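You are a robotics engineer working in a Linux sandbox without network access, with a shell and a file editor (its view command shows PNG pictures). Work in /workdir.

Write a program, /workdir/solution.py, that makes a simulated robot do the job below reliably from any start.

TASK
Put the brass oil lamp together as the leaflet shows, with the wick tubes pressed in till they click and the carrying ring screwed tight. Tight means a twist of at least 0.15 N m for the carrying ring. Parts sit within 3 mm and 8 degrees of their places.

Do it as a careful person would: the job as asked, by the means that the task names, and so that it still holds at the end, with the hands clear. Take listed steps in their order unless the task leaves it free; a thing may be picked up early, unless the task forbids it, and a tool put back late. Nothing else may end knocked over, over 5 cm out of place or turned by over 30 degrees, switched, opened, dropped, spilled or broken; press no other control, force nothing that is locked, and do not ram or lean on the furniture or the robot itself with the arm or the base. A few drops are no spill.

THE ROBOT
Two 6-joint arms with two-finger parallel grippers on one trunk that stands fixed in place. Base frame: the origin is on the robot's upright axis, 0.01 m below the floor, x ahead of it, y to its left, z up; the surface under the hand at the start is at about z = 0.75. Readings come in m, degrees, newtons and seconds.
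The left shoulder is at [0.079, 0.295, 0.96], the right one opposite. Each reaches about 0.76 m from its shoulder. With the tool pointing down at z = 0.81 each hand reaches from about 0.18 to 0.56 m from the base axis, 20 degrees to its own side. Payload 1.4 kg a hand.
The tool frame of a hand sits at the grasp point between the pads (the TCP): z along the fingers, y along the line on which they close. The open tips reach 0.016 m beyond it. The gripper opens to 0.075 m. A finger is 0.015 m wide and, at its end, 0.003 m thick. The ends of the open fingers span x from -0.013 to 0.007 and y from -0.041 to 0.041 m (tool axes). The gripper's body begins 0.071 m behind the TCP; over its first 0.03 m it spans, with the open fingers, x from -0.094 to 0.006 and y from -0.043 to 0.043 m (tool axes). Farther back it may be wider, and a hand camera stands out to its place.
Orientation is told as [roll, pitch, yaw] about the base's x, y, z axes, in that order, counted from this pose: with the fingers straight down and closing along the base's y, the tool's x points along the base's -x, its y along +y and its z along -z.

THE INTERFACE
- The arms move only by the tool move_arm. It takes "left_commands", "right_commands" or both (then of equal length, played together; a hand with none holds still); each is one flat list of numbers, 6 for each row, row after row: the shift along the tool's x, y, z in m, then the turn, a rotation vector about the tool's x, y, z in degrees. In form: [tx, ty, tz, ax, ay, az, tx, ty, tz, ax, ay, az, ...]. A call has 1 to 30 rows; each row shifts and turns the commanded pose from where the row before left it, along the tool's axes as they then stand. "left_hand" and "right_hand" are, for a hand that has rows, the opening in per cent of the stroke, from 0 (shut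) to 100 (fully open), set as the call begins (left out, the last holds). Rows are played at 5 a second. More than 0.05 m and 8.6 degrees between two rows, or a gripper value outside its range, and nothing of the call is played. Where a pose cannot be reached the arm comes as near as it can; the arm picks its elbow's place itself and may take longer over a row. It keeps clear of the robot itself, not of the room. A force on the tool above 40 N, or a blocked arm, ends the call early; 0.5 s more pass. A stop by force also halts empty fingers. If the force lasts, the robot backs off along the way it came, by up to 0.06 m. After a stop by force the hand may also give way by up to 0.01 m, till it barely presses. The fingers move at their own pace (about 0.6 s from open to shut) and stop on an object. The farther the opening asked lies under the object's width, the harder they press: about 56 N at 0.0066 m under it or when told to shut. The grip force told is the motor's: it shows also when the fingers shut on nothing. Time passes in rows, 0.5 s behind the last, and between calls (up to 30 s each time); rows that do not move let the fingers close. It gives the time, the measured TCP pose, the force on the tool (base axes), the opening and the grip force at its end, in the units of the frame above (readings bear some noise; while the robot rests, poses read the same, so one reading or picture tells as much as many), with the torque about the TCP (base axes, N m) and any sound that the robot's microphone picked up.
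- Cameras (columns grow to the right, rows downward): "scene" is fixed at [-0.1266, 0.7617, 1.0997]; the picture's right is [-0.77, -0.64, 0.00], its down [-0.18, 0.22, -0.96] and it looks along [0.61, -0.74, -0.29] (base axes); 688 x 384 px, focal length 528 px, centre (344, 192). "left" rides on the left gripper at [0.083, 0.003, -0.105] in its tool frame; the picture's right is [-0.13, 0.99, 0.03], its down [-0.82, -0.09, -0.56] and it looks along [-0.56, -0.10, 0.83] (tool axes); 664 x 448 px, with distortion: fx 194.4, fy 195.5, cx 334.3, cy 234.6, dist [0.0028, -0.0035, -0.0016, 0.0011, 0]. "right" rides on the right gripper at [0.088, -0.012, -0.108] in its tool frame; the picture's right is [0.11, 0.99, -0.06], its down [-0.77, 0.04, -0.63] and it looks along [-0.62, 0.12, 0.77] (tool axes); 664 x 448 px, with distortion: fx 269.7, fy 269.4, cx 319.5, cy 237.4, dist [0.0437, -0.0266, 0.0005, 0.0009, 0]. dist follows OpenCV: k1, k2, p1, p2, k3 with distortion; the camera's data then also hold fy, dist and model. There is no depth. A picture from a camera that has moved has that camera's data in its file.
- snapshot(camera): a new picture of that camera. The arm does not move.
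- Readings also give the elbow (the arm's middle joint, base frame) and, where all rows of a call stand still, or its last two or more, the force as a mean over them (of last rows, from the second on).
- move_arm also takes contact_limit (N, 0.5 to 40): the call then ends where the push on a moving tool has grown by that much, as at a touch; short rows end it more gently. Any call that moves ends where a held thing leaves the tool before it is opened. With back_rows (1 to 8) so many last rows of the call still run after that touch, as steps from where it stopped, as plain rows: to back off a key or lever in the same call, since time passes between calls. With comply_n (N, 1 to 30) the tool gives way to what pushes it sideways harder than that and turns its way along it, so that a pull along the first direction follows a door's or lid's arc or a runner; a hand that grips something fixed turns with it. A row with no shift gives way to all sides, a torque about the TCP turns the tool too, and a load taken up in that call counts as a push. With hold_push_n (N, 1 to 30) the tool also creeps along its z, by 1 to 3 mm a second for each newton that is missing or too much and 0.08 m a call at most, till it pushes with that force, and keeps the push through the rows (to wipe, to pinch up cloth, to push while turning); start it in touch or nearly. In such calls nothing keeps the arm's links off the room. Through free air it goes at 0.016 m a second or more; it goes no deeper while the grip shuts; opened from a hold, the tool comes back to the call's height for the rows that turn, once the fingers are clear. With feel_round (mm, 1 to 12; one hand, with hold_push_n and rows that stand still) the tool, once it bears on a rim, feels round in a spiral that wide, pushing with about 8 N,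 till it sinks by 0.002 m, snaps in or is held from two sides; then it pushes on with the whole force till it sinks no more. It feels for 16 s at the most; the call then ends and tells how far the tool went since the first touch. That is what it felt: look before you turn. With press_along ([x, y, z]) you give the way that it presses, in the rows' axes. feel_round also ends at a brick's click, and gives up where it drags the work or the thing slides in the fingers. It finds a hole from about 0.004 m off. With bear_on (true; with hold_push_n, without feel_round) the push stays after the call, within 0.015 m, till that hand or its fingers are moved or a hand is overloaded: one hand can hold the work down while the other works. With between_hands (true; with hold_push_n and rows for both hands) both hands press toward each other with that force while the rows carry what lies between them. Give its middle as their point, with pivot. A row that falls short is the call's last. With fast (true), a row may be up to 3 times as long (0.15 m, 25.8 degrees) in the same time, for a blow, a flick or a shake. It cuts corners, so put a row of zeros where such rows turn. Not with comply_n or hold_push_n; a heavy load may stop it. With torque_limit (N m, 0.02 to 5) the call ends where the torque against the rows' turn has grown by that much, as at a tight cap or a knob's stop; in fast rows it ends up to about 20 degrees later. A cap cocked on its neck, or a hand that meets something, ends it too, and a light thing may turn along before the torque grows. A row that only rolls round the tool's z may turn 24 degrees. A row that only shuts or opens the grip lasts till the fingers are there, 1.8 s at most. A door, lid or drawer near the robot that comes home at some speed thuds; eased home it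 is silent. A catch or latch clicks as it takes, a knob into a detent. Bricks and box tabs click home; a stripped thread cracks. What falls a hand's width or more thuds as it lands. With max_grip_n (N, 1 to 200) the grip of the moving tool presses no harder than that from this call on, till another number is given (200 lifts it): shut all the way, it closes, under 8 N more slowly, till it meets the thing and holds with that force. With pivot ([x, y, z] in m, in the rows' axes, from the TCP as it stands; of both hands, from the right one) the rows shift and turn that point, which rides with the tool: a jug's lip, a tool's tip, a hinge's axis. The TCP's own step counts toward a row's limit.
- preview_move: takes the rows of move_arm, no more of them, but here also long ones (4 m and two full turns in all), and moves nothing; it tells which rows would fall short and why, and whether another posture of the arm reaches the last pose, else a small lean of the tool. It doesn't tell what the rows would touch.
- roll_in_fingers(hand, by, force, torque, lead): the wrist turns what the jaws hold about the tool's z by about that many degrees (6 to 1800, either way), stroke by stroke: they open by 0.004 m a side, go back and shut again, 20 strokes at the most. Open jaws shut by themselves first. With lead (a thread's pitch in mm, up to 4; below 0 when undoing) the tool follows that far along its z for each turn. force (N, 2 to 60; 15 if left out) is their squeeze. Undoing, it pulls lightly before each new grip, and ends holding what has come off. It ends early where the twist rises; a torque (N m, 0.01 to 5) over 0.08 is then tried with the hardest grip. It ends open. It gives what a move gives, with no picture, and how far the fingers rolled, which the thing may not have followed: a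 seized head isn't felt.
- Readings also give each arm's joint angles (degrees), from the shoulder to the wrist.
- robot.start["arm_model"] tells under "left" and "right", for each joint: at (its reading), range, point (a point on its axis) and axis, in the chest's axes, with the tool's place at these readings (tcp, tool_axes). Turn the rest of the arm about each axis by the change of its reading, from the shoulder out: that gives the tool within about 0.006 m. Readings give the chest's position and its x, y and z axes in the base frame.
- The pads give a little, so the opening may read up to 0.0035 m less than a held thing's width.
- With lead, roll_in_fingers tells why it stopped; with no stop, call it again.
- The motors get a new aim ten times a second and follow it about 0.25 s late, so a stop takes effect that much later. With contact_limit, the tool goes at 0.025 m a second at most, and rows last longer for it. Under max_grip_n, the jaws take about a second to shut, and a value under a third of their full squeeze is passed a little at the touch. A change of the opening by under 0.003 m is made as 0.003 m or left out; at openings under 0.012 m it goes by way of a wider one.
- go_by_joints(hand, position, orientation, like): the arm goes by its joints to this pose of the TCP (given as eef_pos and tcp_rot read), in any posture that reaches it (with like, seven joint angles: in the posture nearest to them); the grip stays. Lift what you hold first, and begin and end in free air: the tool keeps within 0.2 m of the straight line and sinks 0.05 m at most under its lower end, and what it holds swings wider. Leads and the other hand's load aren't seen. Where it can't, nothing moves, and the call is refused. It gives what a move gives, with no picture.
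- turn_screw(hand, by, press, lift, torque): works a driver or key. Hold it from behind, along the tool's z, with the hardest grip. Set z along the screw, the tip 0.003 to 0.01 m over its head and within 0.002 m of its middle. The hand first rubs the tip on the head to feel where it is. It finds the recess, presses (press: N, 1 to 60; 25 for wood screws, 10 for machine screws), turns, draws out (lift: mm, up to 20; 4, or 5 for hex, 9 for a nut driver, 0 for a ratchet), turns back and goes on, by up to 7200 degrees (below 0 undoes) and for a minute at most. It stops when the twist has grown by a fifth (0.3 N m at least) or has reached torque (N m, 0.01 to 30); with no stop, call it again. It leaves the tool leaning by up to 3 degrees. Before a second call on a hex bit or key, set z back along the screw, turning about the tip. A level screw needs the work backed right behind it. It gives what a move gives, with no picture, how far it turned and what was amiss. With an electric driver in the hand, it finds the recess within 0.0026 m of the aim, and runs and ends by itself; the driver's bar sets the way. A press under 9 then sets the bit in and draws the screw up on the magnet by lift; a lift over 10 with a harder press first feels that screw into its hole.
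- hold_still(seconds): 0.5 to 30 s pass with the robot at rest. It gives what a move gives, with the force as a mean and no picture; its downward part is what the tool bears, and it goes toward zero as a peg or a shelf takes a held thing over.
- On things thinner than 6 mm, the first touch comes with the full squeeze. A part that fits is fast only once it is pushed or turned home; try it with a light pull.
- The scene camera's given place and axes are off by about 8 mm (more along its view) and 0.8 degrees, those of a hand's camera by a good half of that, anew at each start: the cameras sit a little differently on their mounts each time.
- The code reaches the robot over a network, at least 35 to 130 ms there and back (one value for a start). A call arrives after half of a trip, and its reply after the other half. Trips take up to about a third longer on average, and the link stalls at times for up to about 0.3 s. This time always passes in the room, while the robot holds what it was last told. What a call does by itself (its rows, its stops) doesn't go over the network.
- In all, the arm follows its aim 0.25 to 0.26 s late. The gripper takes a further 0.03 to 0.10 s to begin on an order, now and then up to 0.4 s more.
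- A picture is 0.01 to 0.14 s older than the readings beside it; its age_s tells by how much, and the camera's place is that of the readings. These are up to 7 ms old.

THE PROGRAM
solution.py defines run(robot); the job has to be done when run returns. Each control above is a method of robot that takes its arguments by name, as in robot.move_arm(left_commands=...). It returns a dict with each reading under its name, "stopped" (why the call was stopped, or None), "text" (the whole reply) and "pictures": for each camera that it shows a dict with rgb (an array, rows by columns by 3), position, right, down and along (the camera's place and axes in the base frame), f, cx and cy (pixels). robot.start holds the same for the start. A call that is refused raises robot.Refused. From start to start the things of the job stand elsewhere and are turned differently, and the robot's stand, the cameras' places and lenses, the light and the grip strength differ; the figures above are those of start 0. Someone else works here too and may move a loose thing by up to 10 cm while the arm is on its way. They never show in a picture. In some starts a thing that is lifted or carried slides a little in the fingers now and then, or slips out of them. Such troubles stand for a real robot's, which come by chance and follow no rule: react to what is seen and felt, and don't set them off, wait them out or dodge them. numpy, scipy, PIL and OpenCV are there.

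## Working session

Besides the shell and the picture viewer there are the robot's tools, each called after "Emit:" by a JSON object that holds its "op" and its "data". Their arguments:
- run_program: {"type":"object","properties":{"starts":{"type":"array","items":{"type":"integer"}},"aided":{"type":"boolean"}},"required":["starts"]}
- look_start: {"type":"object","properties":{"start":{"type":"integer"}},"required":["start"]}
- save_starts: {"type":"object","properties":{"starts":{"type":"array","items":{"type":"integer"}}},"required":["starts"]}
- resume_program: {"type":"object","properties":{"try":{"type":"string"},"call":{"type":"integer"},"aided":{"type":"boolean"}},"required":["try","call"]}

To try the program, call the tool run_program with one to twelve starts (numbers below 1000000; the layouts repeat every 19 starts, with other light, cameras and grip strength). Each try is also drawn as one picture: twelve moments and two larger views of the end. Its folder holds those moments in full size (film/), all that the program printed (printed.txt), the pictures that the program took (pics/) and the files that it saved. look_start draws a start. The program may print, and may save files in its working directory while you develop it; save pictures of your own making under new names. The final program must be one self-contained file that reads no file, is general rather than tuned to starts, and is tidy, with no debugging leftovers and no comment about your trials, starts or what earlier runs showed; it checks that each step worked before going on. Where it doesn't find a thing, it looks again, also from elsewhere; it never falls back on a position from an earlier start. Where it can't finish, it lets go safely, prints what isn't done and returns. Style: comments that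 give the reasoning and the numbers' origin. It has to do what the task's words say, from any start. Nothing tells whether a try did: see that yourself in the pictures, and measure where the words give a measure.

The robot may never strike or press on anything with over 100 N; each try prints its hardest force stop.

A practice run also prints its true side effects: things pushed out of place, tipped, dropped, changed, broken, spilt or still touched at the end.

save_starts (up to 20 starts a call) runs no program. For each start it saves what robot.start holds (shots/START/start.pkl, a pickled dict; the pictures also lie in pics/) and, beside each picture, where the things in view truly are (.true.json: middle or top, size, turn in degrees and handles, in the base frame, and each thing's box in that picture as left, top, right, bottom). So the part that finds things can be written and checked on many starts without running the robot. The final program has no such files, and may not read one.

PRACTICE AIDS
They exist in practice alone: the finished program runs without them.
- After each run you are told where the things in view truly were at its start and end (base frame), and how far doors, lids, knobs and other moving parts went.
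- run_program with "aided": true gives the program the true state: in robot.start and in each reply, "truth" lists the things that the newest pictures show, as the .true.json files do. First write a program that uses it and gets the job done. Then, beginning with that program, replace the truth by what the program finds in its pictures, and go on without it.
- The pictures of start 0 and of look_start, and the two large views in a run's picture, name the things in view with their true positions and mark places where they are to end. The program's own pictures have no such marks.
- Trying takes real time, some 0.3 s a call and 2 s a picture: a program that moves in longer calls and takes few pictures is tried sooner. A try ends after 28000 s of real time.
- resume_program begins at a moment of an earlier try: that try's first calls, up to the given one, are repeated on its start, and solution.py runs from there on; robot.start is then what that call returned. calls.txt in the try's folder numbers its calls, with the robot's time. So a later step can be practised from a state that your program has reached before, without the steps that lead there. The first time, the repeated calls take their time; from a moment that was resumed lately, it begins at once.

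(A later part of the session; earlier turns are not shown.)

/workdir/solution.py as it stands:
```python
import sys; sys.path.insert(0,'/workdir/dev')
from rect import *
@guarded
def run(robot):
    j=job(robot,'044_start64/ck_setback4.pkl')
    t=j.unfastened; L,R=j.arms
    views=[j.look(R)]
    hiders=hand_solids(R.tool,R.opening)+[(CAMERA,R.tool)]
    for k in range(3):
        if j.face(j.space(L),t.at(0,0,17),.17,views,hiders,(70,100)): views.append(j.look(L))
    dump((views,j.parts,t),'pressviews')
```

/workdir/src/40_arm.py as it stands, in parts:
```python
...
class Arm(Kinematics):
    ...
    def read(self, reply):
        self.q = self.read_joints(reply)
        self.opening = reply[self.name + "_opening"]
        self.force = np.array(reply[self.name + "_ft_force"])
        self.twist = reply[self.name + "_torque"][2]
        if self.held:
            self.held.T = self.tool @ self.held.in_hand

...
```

View /workdir/tmp/a.png

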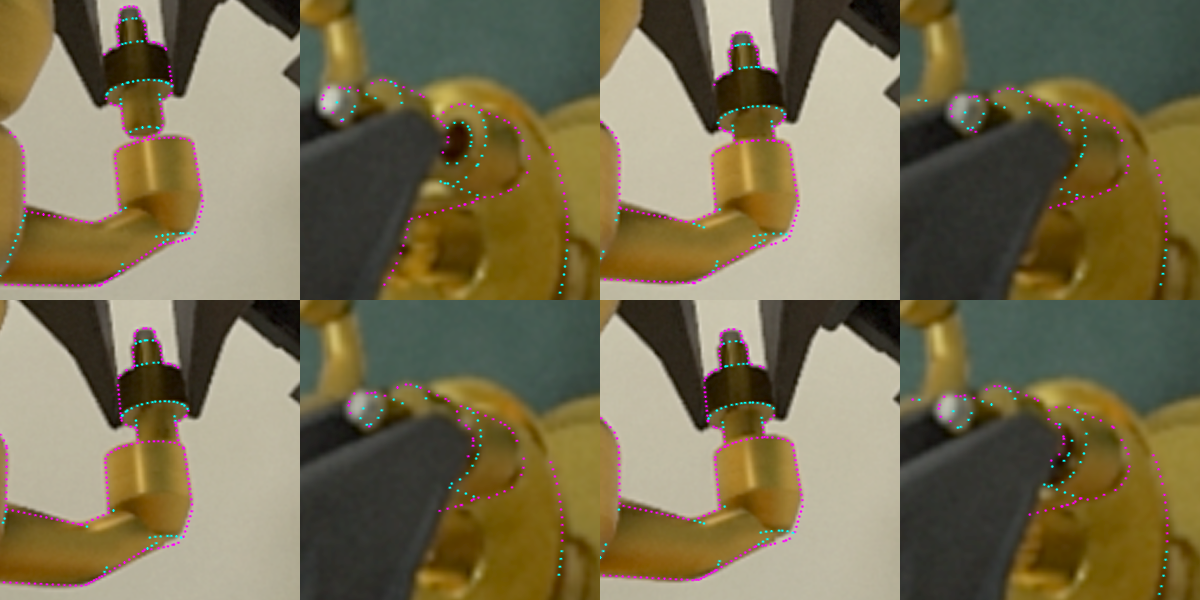

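```bash
cd /workdir && python dev/build.py /workdir/solution.py && wc solution.py && df -h . | tail -1
```

```text
unused constant TCP
/workdir/solution.py 2772 lines
  2772  18795 149153 solution.py
/dev/vda        252G   39G   44G  47% /
```

```bash
cd /workdir && cp solution.py tmp/solution_047.py && rm -rf tmp/src_047 && cp -r src tmp/src_047 && python -c "import ast;ast.parse(open('solution.py').read())" && python -m pyflakes solution.py 2>&1 | head; free -m
```

```text
python3.13: No module named pyflakes
               total        used        free      shared  buff/cache   available
Mem:            3984         429        3421          13         412        3554
Swap:              0           0           0
```

Emit:
{"op": "run_program", "data": {"starts": [67,68,69,70,71,72]}}

```text
start 67: the program ran to its end; ended at 2002 s after 1197 calls; force stops 0; side effects: none; picture: runs/047_start67/film.png
truly, at the start (base frame, m): lamp foot middle [0.433, -0.212, 0.831], turned -57.0 degrees; brass baluster middle [0.588, -0.216, 0.753], turned 69.0 degrees; drip dish middle [0.58, -0.033, 0.74], turned -108.0 degrees; ribbed ball middle [0.43, 0.239, 0.741], turned 132.0 degrees; four-spout oil font middle [0.322, -0.351, 0.749], turned 174.0 degrees; font lid middle [0.447, -0.406, 0.741], turned -133.0 degrees; snuffer cap middle [0.583, -0.014, 0.749], turned 43.0 degrees; snuffer cap middle [0.341, 0.026, 0.744], turned 46.0 degrees; snuffer cap middle [0.314, -0.136, 0.744], turned 123.0 degrees; snuffer cap middle [0.615, -0.274, 0.744], turned -162.0 degrees; shade arm middle [0.572, -0.458, 0.751], turned -82.0 degrees; brass shield middle [0.314, -0.471, 0.772], turned 154.0 degrees; brass shield middle [0.366, -0.496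, 0.772], turned 154.0 degrees; wick tube middle [0.559, 0.201, 0.739], turned 164.0 degrees; wick tube middle [0.529, 0.1, 0.739], turned 63.0 degrees; wick tube middle [0.647, -0.076, 0.739], turned 60.0 degrees
truly, at the end (base frame, m): lamp foot middle [0.398, -0.102, 0.831], turned -66.0 degrees; brass baluster middle [0.398, -0.102, 0.78], turned 155.0 degrees; drip dish middle [0.398, -0.102, 0.812], turned -142.0 degrees; ribbed ball middle [0.398, -0.103, 0.832], turned 148.0 degrees; four-spout oil font middle [0.398, -0.102, 0.861], turned -58.0 degrees; font lid middle [0.398, -0.102, 0.89], turned -83.0 degrees; snuffer cap middle [0.456, -0.115, 0.897], turned -3.0 degrees; snuffer cap middle [0.411, -0.043, 0.897], turned 46.0 degrees; snuffer cap middle [0.384, -0.161, 0.897], turned -143.0 degrees; snuffer cap middle [0.339, -0.089, 0.897], turned -116.0 degrees; shade arm middle [0.398, -0.103, 0.897], turned -58.0 degrees; brass shield middle [0.349, -0.023, 0.913], turned -58.0 degrees; brass shield middle [0.446, -0.182, 0.913], turned -59.0 degrees; wick tube middle [0.411, -0.044, 0.881], turned 71.0 degrees; wick tube middle [0.456, -0.116, 0.881], turned 164.0 degrees; wick tube middle [0.339, -0.089, 0.881], turned -73.0 degrees
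the lamp is put together

start 68: the program ran to its end; ended at 2346 s after 1432 calls; force stops 0; side effects: none; picture: runs/047_start68/film.png
truly, at the start (base frame, m): lamp foot middle [0.514, 0.036, 0.845], turned -84.0 degrees; brass baluster middle [0.44, 0.369, 0.765], turned 149.0 degrees; drip dish middle [0.536, 0.262, 0.752], turned -75.0 degrees; ribbed ball middle [0.398, 0.146, 0.753], turned -172.0 degrees; four-spout oil font middle [0.423, -0.208, 0.761], turned 5.0 degrees; font lid middle [0.579, -0.178, 0.753], turned 39.0 degrees; snuffer cap middle [0.396, 0.105, 0.756], turned -59.0 degrees; snuffer cap middle [0.288, 0.375, 0.756], turned -113.0 degrees; snuffer cap middle [0.643, 0.111, 0.756], turned -28.0 degrees; snuffer cap middle [0.603, 0.066, 0.756], turned -71.0 degrees; shade arm middle [0.762, -0.224, 0.763], turned 56.0 degrees; brass shield middle [0.456, -0.312, 0.785], turned 4.0 degrees; brass shield middle [0.515, -0.312, 0.785], turned 179.0 degrees; wick tube middle [0.321, 0.108, 0.751], turned -21.0 degrees; wick tube middle [0.507, 0.458, 0.751], turned -107.0 degrees; wick tube middle [0.227, 0.371, 0.751], turned -26.0 degrees
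truly, at the end (base frame, m): lamp foot middle [0.369, -0.071, 0.845], turned -87.0 degrees; brass baluster middle [0.37, -0.071, 0.793], turned 156.0 degrees; drip dish middle [0.369, -0.071, 0.825], turned -72.0 degrees; ribbed ball middle [0.37, -0.071, 0.846], turned -174.0 degrees; four-spout oil font middle [0.369, -0.071, 0.876], turned 32.0 degrees; font lid middle [0.37, -0.071, 0.905], turned 65.0 degrees; snuffer cap middle [0.429, -0.084, 0.912], turned -71.0 degrees; snuffer cap middle [0.356, -0.131, 0.912], turned 83.0 degrees; snuffer cap middle [0.31, -0.058, 0.912], turned -72.0 degrees; snuffer cap middle [0.383, -0.01, 0.912], turned 85.0 degrees; shade arm middle [0.369, -0.071, 0.913], turned 121.0 degrees; brass shield middle [0.32, 0.01, 0.929], turned -59.0 degrees; brass shield middle [0.419, -0.152, 0.929], turned 121.0 degrees; wick tube middle [0.429, -0.084, 0.896], turned 119.0 degrees; wick tube middle [0.309, -0.057, 0.896], turned 89.0 degrees; wick tube middle [0.356, -0.131, 0.896], turned 140.0 degrees
setback: the cap is no longer where it was
setback: the tube is no longer where it was
setback: the cap is not in its seat
the lamp is put together

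start 69: the program ran to its end; ended at 2101 s after 1280 calls; force stops 0; side effects: none; picture: runs/047_start69/film.png
truly, at the start (base frame, m): lamp foot middle [0.529, 0.039, 0.849], turned -84.0 degrees; brass baluster middle [0.67, -0.036, 0.769], turned -103.0 degrees; drip dish middle [0.563, 0.255, 0.756], turned -121.0 degrees; ribbed ball middle [0.368, 0.12, 0.757], turned 11.0 degrees; four-spout oil font middle [0.417, -0.166, 0.765], turned -7.0 degrees; font lid middle [0.58, -0.152, 0.757], turned -179.0 degrees; snuffer cap middle [0.312, 0.388, 0.76], turned 51.0 degrees; snuffer cap middle [0.487, 0.453, 0.76], turned 119.0 degrees; snuffer cap middle [0.3, 0.326, 0.76], turned 8.0 degrees; snuffer cap middle [0.361, -0.038, 0.76], turned 119.0 degrees; shade arm middle [0.726, -0.092, 0.768], turned 178.0 degrees; brass shield middle [0.443, -0.292, 0.789], turned -90.0 degrees; brass shield middle [0.502, -0.29, 0.789], turned -178.0 degrees; wick tube middle [0.506, 0.374, 0.755], turned 127.0 degrees; wick tube middle [0.599, 0.371, 0.755], turned -23.0 degrees; wick tube middle [0.35, 0.068, 0.755], turned 71.0 degrees
truly, at the end (base frame, m): lamp foot middle [0.402, -0.161, 0.849], turned -102.0 degrees; brass baluster middle [0.402, -0.162, 0.797], turned -131.0 degrees; drip dish middle [0.403, -0.161, 0.829], turned 162.0 degrees; ribbed ball middle [0.402, -0.161, 0.85], turned 25.0 degrees; four-spout oil font middle [0.402, -0.162, 0.879], turned 18.0 degrees; font lid middle [0.402, -0.162, 0.909], turned 171.0 degrees; snuffer cap middle [0.348, -0.133, 0.916], turned -111.0 degrees; snuffer cap middle [0.431, -0.107, 0.916], turned 63.0 degrees; snuffer cap middle [0.374, -0.216, 0.916], turned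 28.0 degrees; snuffer cap middle [0.457, -0.189, 0.916], turned 70.0 degrees; shade arm middle [0.402, -0.162, 0.916], turned 109.0 degrees; brass shield middle [0.372, -0.072, 0.933], turned -72.0 degrees; brass shield middle [0.433, -0.251, 0.933], turned -72.0 degrees; wick tube middle [0.348, -0.133, 0.899], turned -167.0 degrees; wick tube middle [0.43, -0.107, 0.899], turned 99.0 degrees; wick tube middle [0.457, -0.19, 0.899], turned 110.0 degrees
setback: a straight move is out of the right arm's reach
the lamp is put together

start 70: the program ran to its end; ended at 2026 s after 1245 calls; force stops 0; side effects: none; picture: runs/047_start70/film.png
truly, at the start (base frame, m): lamp foot middle [0.534, -0.019, 0.835], turned -121.0 degrees; brass baluster middle [0.651, -0.224, 0.755], turned 70.0 degrees; drip dish middle [0.62, 0.136, 0.742], turned 109.0 degrees; ribbed ball middle [0.436, -0.452, 0.743], turned -96.0 degrees; four-spout oil font middle [0.349, -0.062, 0.751], turned -99.0 degrees; font lid middle [0.415, 0.031, 0.743], turned 152.0 degrees; snuffer cap middle [0.42, 0.272, 0.746], turned 66.0 degrees; snuffer cap middle [0.363, 0.06, 0.746], turned -84.0 degrees; snuffer cap middle [0.345, 0.208, 0.746], turned -173.0 degrees; snuffer cap middle [0.636, -0.085, 0.746], turned -46.0 degrees; shade arm middle [0.431, -0.209, 0.754], turned 5.0 degrees; brass shield middle [0.417, -0.333, 0.775], turned 180.0 degrees; brass shield middle [0.477, -0.333, 0.775], turned 7.0 degrees; wick tube middle [0.47, 0.095, 0.741], turned -19.0 degrees; wick tube middle [0.332, 0.138, 0.741], turned -43.0 degrees; wick tube middle [0.589, 0.276, 0.741], turned 50.0 degrees
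truly, at the end (base frame, m): lamp foot middle [0.403, -0.112, 0.835], turned -115.0 degrees; brass baluster middle [0.403, -0.111, 0.783], turned 139.0 degrees; drip dish middle [0.403, -0.112, 0.815], turned 65.0 degrees; ribbed ball middle [0.403, -0.111, 0.836], turned -53.0 degrees; four-spout oil font middle [0.403, -0.112, 0.866], turned -153.0 degrees; font lid middle [0.403, -0.112, 0.895], turned 111.0 degrees; snuffer cap middle [0.422, -0.053, 0.902], turned 19.0 degrees; snuffer cap middle [0.46, -0.131, 0.902], turned -97.0 degrees; snuffer cap middle [0.383, -0.17, 0.902], turned 150.0 degrees; snuffer cap middle [0.345, -0.093, 0.902], turned -31.0 degrees; shade arm middle [0.402, -0.111, 0.902], turned -62.0 degrees; brass shield middle [0.357, -0.028, 0.919], turned 119.0 degrees; brass shield middle [0.447, -0.195, 0.919], turned -62.0 degrees; wick tube middle [0.384, -0.17, 0.886], turned 119.0 degrees; wick tube middle [0.422, -0.053, 0.886], turned -20.0 degrees; wick tube middle [0.345, -0.093, 0.886], turned 92.0 degrees
setback: the tube is no longer where it was
the lamp is put together

start 71: the program ran to its end; ended at 1910 s after 1165 calls; force stops 0; side effects: none; picture: runs/047_start71/film.png
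truly, at the start (base frame, m): lamp foot middle [0.466, 0.017, 0.84], turned -89.0 degrees; brass baluster middle [0.597, 0.005, 0.76], turned -157.0 degrees; drip dish middle [0.487, 0.241, 0.748], turned -67.0 degrees; ribbed ball middle [0.437, 0.335, 0.749], turned -149.0 degrees; four-spout oil font middle [0.427, -0.194, 0.756], turned 113.0 degrees; font lid middle [0.317, -0.083, 0.749], turned -123.0 degrees; snuffer cap middle [0.33, 0.478, 0.751], turned -128.0 degrees; snuffer cap middle [0.496, 0.152, 0.751], turned -135.0 degrees; snuffer cap middle [0.521, 0.303, 0.745], turned -9.0 degrees; snuffer cap middle [0.431, 0.165, 0.751], turned 158.0 degrees; shade arm middle [0.709, -0.063, 0.759], turned -145.0 degrees; brass shield middle [0.498, -0.319, 0.78], turned -173.0 degrees; brass shield middle [0.556, -0.313, 0.78], turned -77.0 degrees; wick tube middle [0.502, 0.346, 0.746], turned 131.0 degrees; wick tube middle [0.205, 0.234, 0.746], turned 176.0 degrees; wick tube middle [0.354, 0.08, 0.746], turned 175.0 degrees
truly, at the end (base frame, m): lamp foot middle [0.382, -0.062, 0.84], turned -86.0 degrees; brass baluster middle [0.382, -0.062, 0.788], turned -160.0 degrees; drip dish middle [0.382, -0.062, 0.82], turned -156.0 degrees; ribbed ball middle [0.382, -0.062, 0.841], turned 114.0 degrees; four-spout oil font middle [0.382, -0.062, 0.87], turned 117.0 degrees; font lid middle [0.382, -0.062, 0.9], turned -125.0 degrees; snuffer cap middle [0.401, -0.003, 0.907], turned 139.0 degrees; snuffer cap middle [0.362, -0.119, 0.907], turned -158.0 degrees; snuffer cap middle [0.323, -0.044, 0.907], turned 109.0 degrees; snuffer cap middle [0.439, -0.08, 0.907], turned 156.0 degrees; shade arm middle [0.382, -0.062, 0.907], turned -59.0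 degrees; brass shield middle [0.333, 0.02, 0.924], turned 120.0 degrees; brass shield middle [0.43, -0.143, 0.924], turned -61.0 degrees; wick tube middle [0.4, -0.004, 0.89], turned 149.0 degrees; wick tube middle [0.324, -0.043, 0.89], turned 118.0 degrees; wick tube middle [0.44, -0.08, 0.89], turned -123.0 degrees
the lamp is put together

start 72: the program ran to its end; ended at 2117 s after 1301 calls; force stops 0; side effects: none; picture: runs/047_start72/film.png
truly, at the start (base frame, m): lamp foot middle [0.482, -0.103, 0.846], turned -34.0 degrees; brass baluster middle [0.345, -0.096, 0.769], turned 105.0 degrees; drip dish middle [0.574, 0.06, 0.757], turned -88.0 degrees; ribbed ball middle [0.764, -0.156, 0.758], turned -77.0 degrees; four-spout oil font middle [0.609, -0.174, 0.765], turned 80.0 degrees; font lid middle [0.301, -0.184, 0.758], turned -142.0 degrees; snuffer cap middle [0.643, 0.145, 0.76], turned 55.0 degrees; snuffer cap middle [0.471, 0.357, 0.76], turned 170.0 degrees; snuffer cap middle [0.585, 0.259, 0.76], turned -150.0 degrees; snuffer cap middle [0.341, 0.15, 0.76], turned 168.0 degrees; shade arm middle [0.333, -0.274, 0.768], turned 162.0 degrees; brass shield middle [0.357, -0.424, 0.788], turned 150.0 degrees; brass shield middle [0.406, -0.452, 0.788], turned 62.0 degrees; wick tube middle [0.484, 0.085, 0.755], turned -12.0 degrees; wick tube middle [0.53, 0.227, 0.755], turned 53.0 degrees; wick tube middle [0.521, 0.166, 0.755], turned -13.0 degrees
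truly, at the end (base frame, m): lamp foot middle [0.391, -0.098, 0.846], turned -26.0 degrees; brass baluster middle [0.391, -0.099, 0.796], turned 96.0 degrees; drip dish middle [0.391, -0.099, 0.827], turned -111.0 degrees; ribbed ball middle [0.391, -0.099, 0.847], turned -97.0 degrees; four-spout oil font middle [0.391, -0.099, 0.876], turned 130.0 degrees; font lid middle [0.391, -0.098, 0.904], turned -130.0 degrees; snuffer cap middle [0.386, -0.158, 0.911], turned 19.0 degrees; snuffer cap middle [0.332, -0.093, 0.911], turned 121.0 degrees; snuffer cap middle [0.396, -0.039, 0.911], turned 152.0 degrees; snuffer cap middle [0.45, -0.104, 0.911], turned 149.0 degrees; shade arm middle [0.391, -0.099, 0.911], turned 129.0 degrees; brass shield middle [0.334, -0.028, 0.927], turned 128.0 degrees; brass shield middle [0.449, -0.17, 0.927], turned 127.0 degrees; wick tube middle [0.332, -0.093, 0.895], turned 106.0 degrees; wick tube middle [0.45, -0.104, 0.895], turned 113.0 degrees; wick tube middle [0.386, -0.157, 0.895], turned -49.0 degrees
the lamp is put together
```

View /workdir/runs/047_start68/film.png

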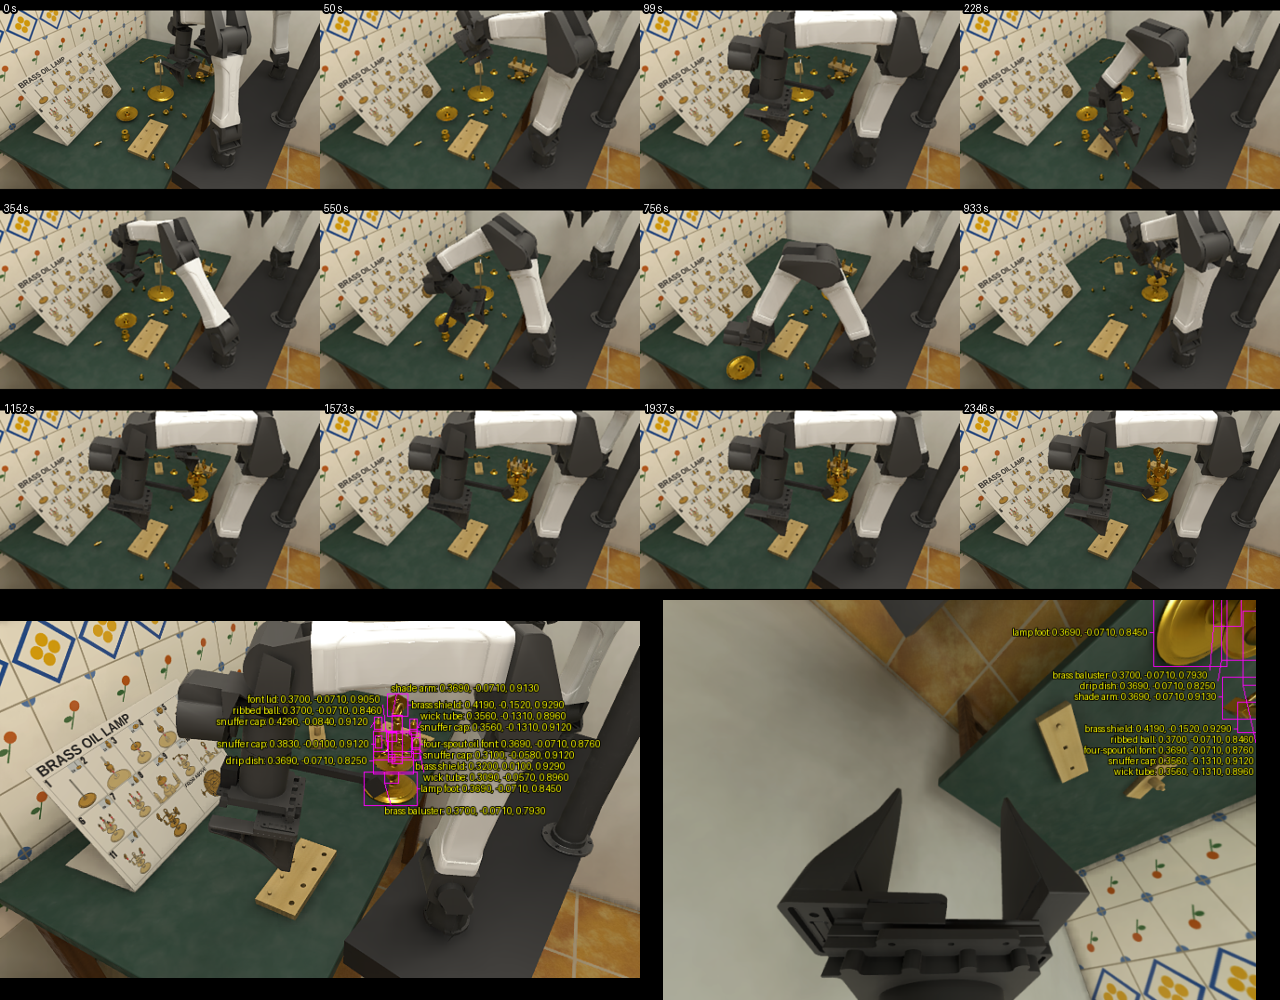

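```bash
cd /workdir && ls runs/047_start68 && cat runs/047_start68/printed.txt && tail -5 runs/047_start68/calls.txt | cut -c1-300
```

```text
calls.txt
film
film.png
pics
printed.txt
solution.py
setback: the cap is no longer where it was
setback: the tube is no longer where it was
setback: the cap is not in its seat
the lamp is put together
1428 2335.6 s go_by_joints
1429 2338.4 s move_arm
1430 2338.4 s snapshot
1431 2341.5 s go_by_joints
1432 2345.7 s move_arm
```

Emit:
{"op": "run_program", "data": {"starts": [73,74,75,76,77,78]}}

```text
start 73: the program ran to its end; ended at 2226 s after 1327 calls; force stops 0; side effects: none; picture: runs/048_start73/film.png
truly, at the start (base frame, m): lamp foot middle [0.496, -0.051, 0.849], turned -10.0 degrees; brass baluster middle [0.32, -0.087, 0.77], turned 50.0 degrees; drip dish middle [0.512, 0.196, 0.758], turned 43.0 degrees; ribbed ball middle [0.324, -0.248, 0.759], turned 114.0 degrees; four-spout oil font middle [0.453, -0.238, 0.766], turned -93.0 degrees; font lid middle [0.65, -0.15, 0.759], turned 89.0 degrees; snuffer cap middle [0.548, 0.095, 0.762], turned -105.0 degrees; snuffer cap middle [0.428, 0.304, 0.762], turned -4.0 degrees; snuffer cap middle [0.569, 0.159, 0.755], turned -122.0 degrees; snuffer cap middle [0.371, -0.025, 0.762], turned -52.0 degrees; shade arm middle [0.644, -0.358, 0.769], turned 89.0 degrees; brass shield middle [0.388, -0.38, 0.79], turned -60.0 degrees; brass shield middle [0.436, -0.347, 0.79], turned 27.0 degrees; wick tube middle [0.475, 0.118, 0.756], turned 11.0 degrees; wick tube middle [0.285, 0.131, 0.756], turned 0.0 degrees; wick tube middle [0.516, 0.081, 0.756], turned 65.0 degrees
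truly, at the end (base frame, m): lamp foot middle [0.38, -0.079, 0.849], turned 3.0 degrees; brass baluster middle [0.381, -0.079, 0.797], turned 63.0 degrees; drip dish middle [0.38, -0.079, 0.829], turned -4.0 degrees; ribbed ball middle [0.38, -0.079, 0.85], turned 96.0 degrees; four-spout oil font middle [0.38, -0.079, 0.879], turned -66.0 degrees; font lid middle [0.38, -0.079, 0.908], turned 97.0 degrees; snuffer cap middle [0.402, -0.022, 0.915], turned -141.0 degrees; snuffer cap middle [0.359, -0.135, 0.915], turned -58.0 degrees; snuffer cap middle [0.323, -0.057, 0.915], turned -103.0 degrees; snuffer cap middle [0.436, -0.099, 0.915], turned -88.0 degrees; shade arm middle [0.38, -0.079, 0.915], turned 114.0 degrees; brass shield middle [0.342, 0.006, 0.932], turned -66.0 degrees; brass shield middle [0.418, -0.164, 0.932], turned 113.0 degrees; wick tube middle [0.359, -0.135, 0.899], turned 141.0 degrees; wick tube middle [0.437, -0.1, 0.899], turned 94.0 degrees; wick tube middle [0.324, -0.057, 0.899], turned 85.0 degrees
setback: the baluster is no longer where it was
setback: the right arm was stopped: stopped in row 6 (right hand): the held thing left the tool; the commanded pose is now the measured one
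setback: the font is not put in
setback: the right arm was stopped: stopped in row 6 (right hand): the held thing left the tool; the commanded pose is now the measured one
the lamp is put together

start 74: the program ran to its end; ended at 2195 s after 1292 calls; force stops 0; side effects: none; picture: runs/048_start74/film.png
truly, at the start (base frame, m): lamp foot middle [0.574, -0.169, 0.844], turned -176.0 degrees; brass baluster middle [0.626, 0.206, 0.767], turned 123.0 degrees; drip dish middle [0.669, 0.086, 0.755], turned -27.0 degrees; ribbed ball middle [0.717, -0.114, 0.756], turned 124.0 degrees; four-spout oil font middle [0.412, -0.077, 0.764], turned -122.0 degrees; font lid middle [0.724, -0.313, 0.756], turned 175.0 degrees; snuffer cap middle [0.376, 0.186, 0.759], turned -149.0 degrees; snuffer cap middle [0.568, 0.36, 0.759], turned -154.0 degrees; snuffer cap middle [0.519, 0.225, 0.774], turned -105.0 degrees; snuffer cap middle [0.43, 0.177, 0.759], turned 174.0 degrees; shade arm middle [0.429, -0.314, 0.766], turned 147.0 degrees; brass shield middle [0.45, -0.452, 0.787], turned 180.0 degrees; brass shield middle [0.506, -0.445, 0.787], turned -173.0 degrees; wick tube middle [0.374, 0.02, 0.754], turned 134.0 degrees; wick tube middle [0.482, 0.364, 0.754], turned -59.0 degrees; wick tube middle [0.455, 0.244, 0.754], turned -13.0 degrees
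truly, at the end (base frame, m): lamp foot middle [0.421, -0.076, 0.844], turned -177.0 degrees; brass baluster middle [0.421, -0.076, 0.794], turned 114.0 degrees; drip dish middle [0.421, -0.076, 0.825], turned -68.0 degrees; ribbed ball middle [0.421, -0.076, 0.845], turned 144.0 degrees; four-spout oil font middle [0.421, -0.076, 0.873], turned -161.0 degrees; font lid middle [0.421, -0.077, 0.902], turned -160.0 degrees; snuffer cap middle [0.474, -0.103, 0.909], turned 175.0 degrees; snuffer cap middle [0.395, -0.129, 0.909], turned 148.0 degrees; snuffer cap middle [0.368, -0.05, 0.909], turned -171.0 degrees; snuffer cap middle [0.447, -0.024, 0.909], turned 163.0 degrees; shade arm middle [0.421, -0.076, 0.909], turned -71.0 degrees; brass shield middle [0.45, -0.163, 0.925], turned -72.0 degrees; brass shield middle [0.392, 0.01, 0.925], turned -72.0 degrees; wick tube middle [0.395, -0.129, 0.893], turned -112.0 degrees; wick tube middle [0.447, -0.024, 0.893], turned 106.0 degrees; wick tube middle [0.368, -0.05, 0.893], turned -91.0 degrees
setback: the left arm was stopped: stopped in row 6 (left hand): the held thing left the tool; the commanded pose is now the measured one
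the lamp is put together

start 75: the program ran to its end; ended at 3419 s after 1986 calls; force stops 0; side effects: none; picture: runs/048_start75/film.png
truly, at the start (base frame, m): lamp foot middle [0.462, 0.01, 0.85], turned -97.0 degrees; brass baluster middle [0.513, 0.124, 0.771], turned 0.0 degrees; drip dish middle [0.504, 0.226, 0.759], turned -69.0 degrees; ribbed ball middle [0.325, 0.041, 0.76], turned 178.0 degrees; four-spout oil font middle [0.375, -0.174, 0.768], turned 6.0 degrees; font lid middle [0.478, 0.315, 0.76], turned 48.0 degrees; snuffer cap middle [0.52, 0.213, 0.767], turned -86.0 degrees; snuffer cap middle [0.604, 0.256, 0.763], turned 41.0 degrees; snuffer cap middle [0.267, 0.156, 0.763], turned 58.0 degrees; shade arm middle [0.532, -0.157, 0.77], turned -94.0 degrees; brass shield middle [0.405, -0.368, 0.791], turned -46.0 degrees; brass shield middle [0.451, -0.333, 0.791], turned -144.0 degrees; wick tube middle [0.426, 0.263, 0.757], turned 81.0 degrees; wick tube middle [0.44, 0.115, 0.757], turned -48.0 degrees; wick tube middle [0.599, 0.201, 0.757], turned -101.0 degrees; wick tube middle [0.243, 0.289, 0.757], turned -137.0 degrees
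truly, at the end (base frame, m): lamp foot middle [0.358, -0.16, 0.85], turned -103.0 degrees; brass baluster middle [0.358, -0.16, 0.798], turned -62.0 degrees; drip dish middle [0.358, -0.16, 0.83], turned -159.0 degrees; ribbed ball middle [0.357, -0.16, 0.851], turned -128.0 degrees; four-spout oil font middle [0.358, -0.16, 0.879], turned 119.0 degrees; font lid middle [0.358, -0.16, 0.908], turned -12.0 degrees; snuffer cap middle [0.375, -0.102, 0.915], turned 7.0 degrees; snuffer cap middle [0.3, -0.143, 0.915], turned -117.0 degrees; snuffer cap middle [0.341, -0.218, 0.915], turned -13.0 degrees; snuffer cap middle [0.415, -0.176, 0.915], turned -8.0 degrees; shade arm middle [0.357, -0.16, 0.916], turned -61.0 degrees; brass shield middle [0.405, -0.366, 0.791], turned -49.0 degrees; brass shield middle [0.453, -0.334, 0.791], turned -146.0 degrees; wick tube middle [0.375, -0.102, 0.899], turned 137.0 degrees; wick tube middle [0.415, -0.176, 0.899], turned 97.0 degrees; wick tube middle [0.341, -0.217, 0.899], turned 178.0 degrees
setback: the left arm was stopped: stopped in row 6 (left hand): the held thing left the tool; the commanded pose is now the measured one
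setback: the cap does not go in
setback: the right arm was stopped: stopped in row 6 (right hand): the held thing left the tool; the commanded pose is now the measured one
setback: the fingers do not get to their place
setback: the fingers do not get to their place
setback: the fingers do not get to their place
setback: the fingers do not get to their place
setback: the fingers do not get to their place
setback: the fingers do not get to their place
given up, since the fingers do not get to their place; not done: ring, shield, shield

start 76: the program ran to its end; ended at 2013 s after 1184 calls; force stops 0; side effects: none; picture: runs/048_start76/film.png
truly, at the start (base frame, m): lamp foot middle [0.554, 0.048, 0.853], turned -158.0 degrees; brass baluster middle [0.279, 0.345, 0.772], turned 50.0 degrees; drip dish middle [0.586, 0.191, 0.76], turned -63.0 degrees; ribbed ball middle [0.494, -0.131, 0.761], turned 19.0 degrees; four-spout oil font middle [0.391, -0.046, 0.768], turned 2.0 degrees; font lid middle [0.416, 0.102, 0.761], turned 131.0 degrees; snuffer cap middle [0.382, 0.313, 0.779], turned 157.0 degrees; snuffer cap middle [0.458, 0.282, 0.763], turned 122.0 degrees; snuffer cap middle [0.468, 0.142, 0.763], turned -43.0 degrees; snuffer cap middle [0.264, 0.268, 0.763], turned -4.0 degrees; shade arm middle [0.587, -0.116, 0.771], turned -131.0 degrees; brass shield middle [0.442, -0.346, 0.793], turned -165.0 degrees; brass shield middle [0.5, -0.336, 0.793], turned -171.0 degrees; wick tube middle [0.459, 0.32, 0.758], turned 0.0 degrees; wick tube middle [0.537, 0.332, 0.758], turned 144.0 degrees; wick tube middle [0.446, 0.465, 0.758], turned 26.0 degrees
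truly, at the end (base frame, m): lamp foot middle [0.376, -0.137, 0.853], turned 168.0 degrees; brass baluster middle [0.376, -0.137, 0.8], turned 52.0 degrees; drip dish middle [0.376, -0.137, 0.833], turned -132.0 degrees; ribbed ball middle [0.376, -0.137, 0.854], turned 59.0 degrees; four-spout oil font middle [0.376, -0.137, 0.884], turned 25.0 degrees; font lid middle [0.376, -0.137, 0.913], turned 144.0 degrees; snuffer cap middle [0.356, -0.195, 0.92], turned 61.0 degrees; snuffer cap middle [0.397, -0.078, 0.92], turned -96.0 degrees; snuffer cap middle [0.434, -0.158, 0.92], turned -53.0 degrees; shade arm middle [0.376, -0.137, 0.921], turned -65.0 degrees; brass shield middle [0.336, -0.05, 0.937], turned 114.0 degrees; brass shield middle [0.415, -0.223, 0.937], turned -66.0 degrees; wick tube middle [0.355, -0.195, 0.904], turned 91.0 degrees; wick tube middle [0.319, -0.116, 0.904], turned 114.0 degrees; wick tube middle [0.398, -0.079, 0.904], turned 129.0 degrees; wick tube middle [0.434, -0.158, 0.904], turned 98.0 degrees
the lamp is put together

start 77: the program ran to its end; ended at 2089 s after 1243 calls; force stops 0; side effects: none; picture: runs/048_start77/film.png
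truly, at the start (base frame, m): lamp foot middle [0.4, 0.023, 0.843], turned 54.0 degrees; brass baluster middle [0.337, 0.144, 0.763], turned -51.0 degrees; drip dish middle [0.56, 0.259, 0.75], turned -101.0 degrees; ribbed ball middle [0.569, 0.109, 0.751], turned -104.0 degrees; four-spout oil font middle [0.315, -0.161, 0.759], turned -21.0 degrees; font lid middle [0.597, 0.036, 0.751], turned -23.0 degrees; snuffer cap middle [0.35, 0.397, 0.754], turned -176.0 degrees; snuffer cap middle [0.297, 0.05, 0.754], turned 127.0 degrees; snuffer cap middle [0.529, 0.313, 0.754], turned 77.0 degrees; snuffer cap middle [0.338, 0.231, 0.754], turned -54.0 degrees; shade arm middle [0.659, -0.142, 0.761], turned 47.0 degrees; brass shield middle [0.367, -0.3, 0.783], turned -167.0 degrees; brass shield middle [0.426, -0.294, 0.783], turned 103.0 degrees; wick tube middle [0.331, 0.347, 0.748], turned -117.0 degrees; wick tube middle [0.332, 0.293, 0.748], turned 97.0 degrees; wick tube middle [0.665, 0.087, 0.748], turned -109.0 degrees
truly, at the end (base frame, m): lamp foot middle [0.337, -0.157, 0.842], turned -12.0 degrees; brass baluster middle [0.336, -0.157, 0.79], turned -20.0 degrees; drip dish middle [0.337, -0.157, 0.823], turned -167.0 degrees; ribbed ball middle [0.337, -0.157, 0.843], turned -143.0 degrees; four-spout oil font middle [0.337, -0.157, 0.873], turned -63.0 degrees; font lid middle [0.336, -0.157, 0.903], turned -74.0 degrees; snuffer cap middle [0.395, -0.175, 0.91], turned 94.0 degrees; snuffer cap middle [0.355, -0.098, 0.91], turned 15.0 degrees; snuffer cap middle [0.317, -0.215, 0.91], turned -100.0 degrees; shade arm middle [0.336, -0.157, 0.91], turned 116.0 degrees; brass shield middle [0.294, -0.072, 0.927], turned 116.0 degrees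; brass shield middle [0.379, -0.242, 0.927], turned 114.0 degrees; wick tube middle [0.318, -0.215, 0.893], turned 133.0 degrees; wick tube middle [0.278, -0.139, 0.893], turned 105.0 degrees; wick tube middle [0.395, -0.175, 0.893], turned 180.0 degrees; wick tube middle [0.355, -0.099, 0.893], turned 138.0 degrees
setback: no free way for the left arm
setback: the dish is no longer where it was
the lamp is put together

start 78: the program ran to its end; ended at 2829 s after 1723 calls; force stops 0; side effects: none; picture: runs/048_start78/film.png
truly, at the start (base frame, m): lamp foot middle [0.612, 0.007, 0.829], turned -92.0 degrees; brass baluster middle [0.664, 0.429, 0.753], turned -7.0 degrees; drip dish middle [0.698, 0.244, 0.74], turned -26.0 degrees; ribbed ball middle [0.394, 0.339, 0.741], turned 165.0 degrees; four-spout oil font middle [0.483, -0.184, 0.749], turned 36.0 degrees; font lid middle [0.553, 0.103, 0.741], turned 72.0 degrees; snuffer cap middle [0.473, 0.084, 0.744], turned -15.0 degrees; snuffer cap middle [0.488, 0.043, 0.744], turned -164.0 degrees; snuffer cap middle [0.544, 0.194, 0.744], turned 123.0 degrees; snuffer cap middle [0.65, 0.346, 0.744], turned -86.0 degrees; shade arm middle [0.713, 0.031, 0.751], turned -84.0 degrees; brass shield middle [0.559, -0.351, 0.772], turned 175.0 degrees; brass shield middle [0.616, -0.356, 0.772], turned -100.0 degrees; wick tube middle [0.594, 0.216, 0.739], turned -99.0 degrees; wick tube middle [0.586, 0.272, 0.739], turned 179.0 degrees; wick tube middle [0.478, 0.16, 0.739], turned -99.0 degrees
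truly, at the end (base frame, m): lamp foot middle [0.45, -0.238, 0.829], turned -110.0 degrees; brass baluster middle [0.451, -0.238, 0.779], turned -41.0 degrees; drip dish middle [0.45, -0.238, 0.81], turned -110.0 degrees; ribbed ball middle [0.451, -0.238, 0.83], turned 155.0 degrees; four-spout oil font middle [0.451, -0.238, 0.858], turned 9.0 degrees; font lid middle [0.553, 0.103, 0.741], turned 72.0 degrees; snuffer cap middle [0.482, 0.066, 0.744], turned -10.0 degrees; snuffer cap middle [0.488, 0.043, 0.744], turned -164.0 degrees; snuffer cap middle [0.543, 0.195, 0.744], turned 123.0 degrees; snuffer cap middle [0.65, 0.346, 0.744], turned -86.0 degrees; shade arm middle [0.713, 0.031, 0.751], turned -84.0 degrees; brass shield middle [0.559, -0.351, 0.772], turned 175.0 degrees; brass shield middle [0.616, -0.356, 0.772], turned -100.0 degrees; wick tube middle [0.416, -0.285, 0.877], turned 114.0 degrees; wick tube middle [0.404, -0.204, 0.877], turned 92.0 degrees; wick tube middle [0.485, -0.191, 0.877], turned 139.0 degrees
setback: the left arm was stopped: stopped in row 6 (left hand): the held thing left the tool; the commanded pose is now the measured one
setback: the left arm was stopped: stopped in row 7 (left hand): the held thing left the tool; the commanded pose is now the measured one
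setback: the tube is not put in
setback: no tube is to be found
setback: no tube is to be found
setback: no tube is to be found
setback: no tube is to be found
setback: no tube is to be found
setback: no tube is to be found
setback: no tube is to be found
given up, since no tube is to be found; not done: tube, cap, cap, cap, cap, lid, arm, ring, shield, shield
```

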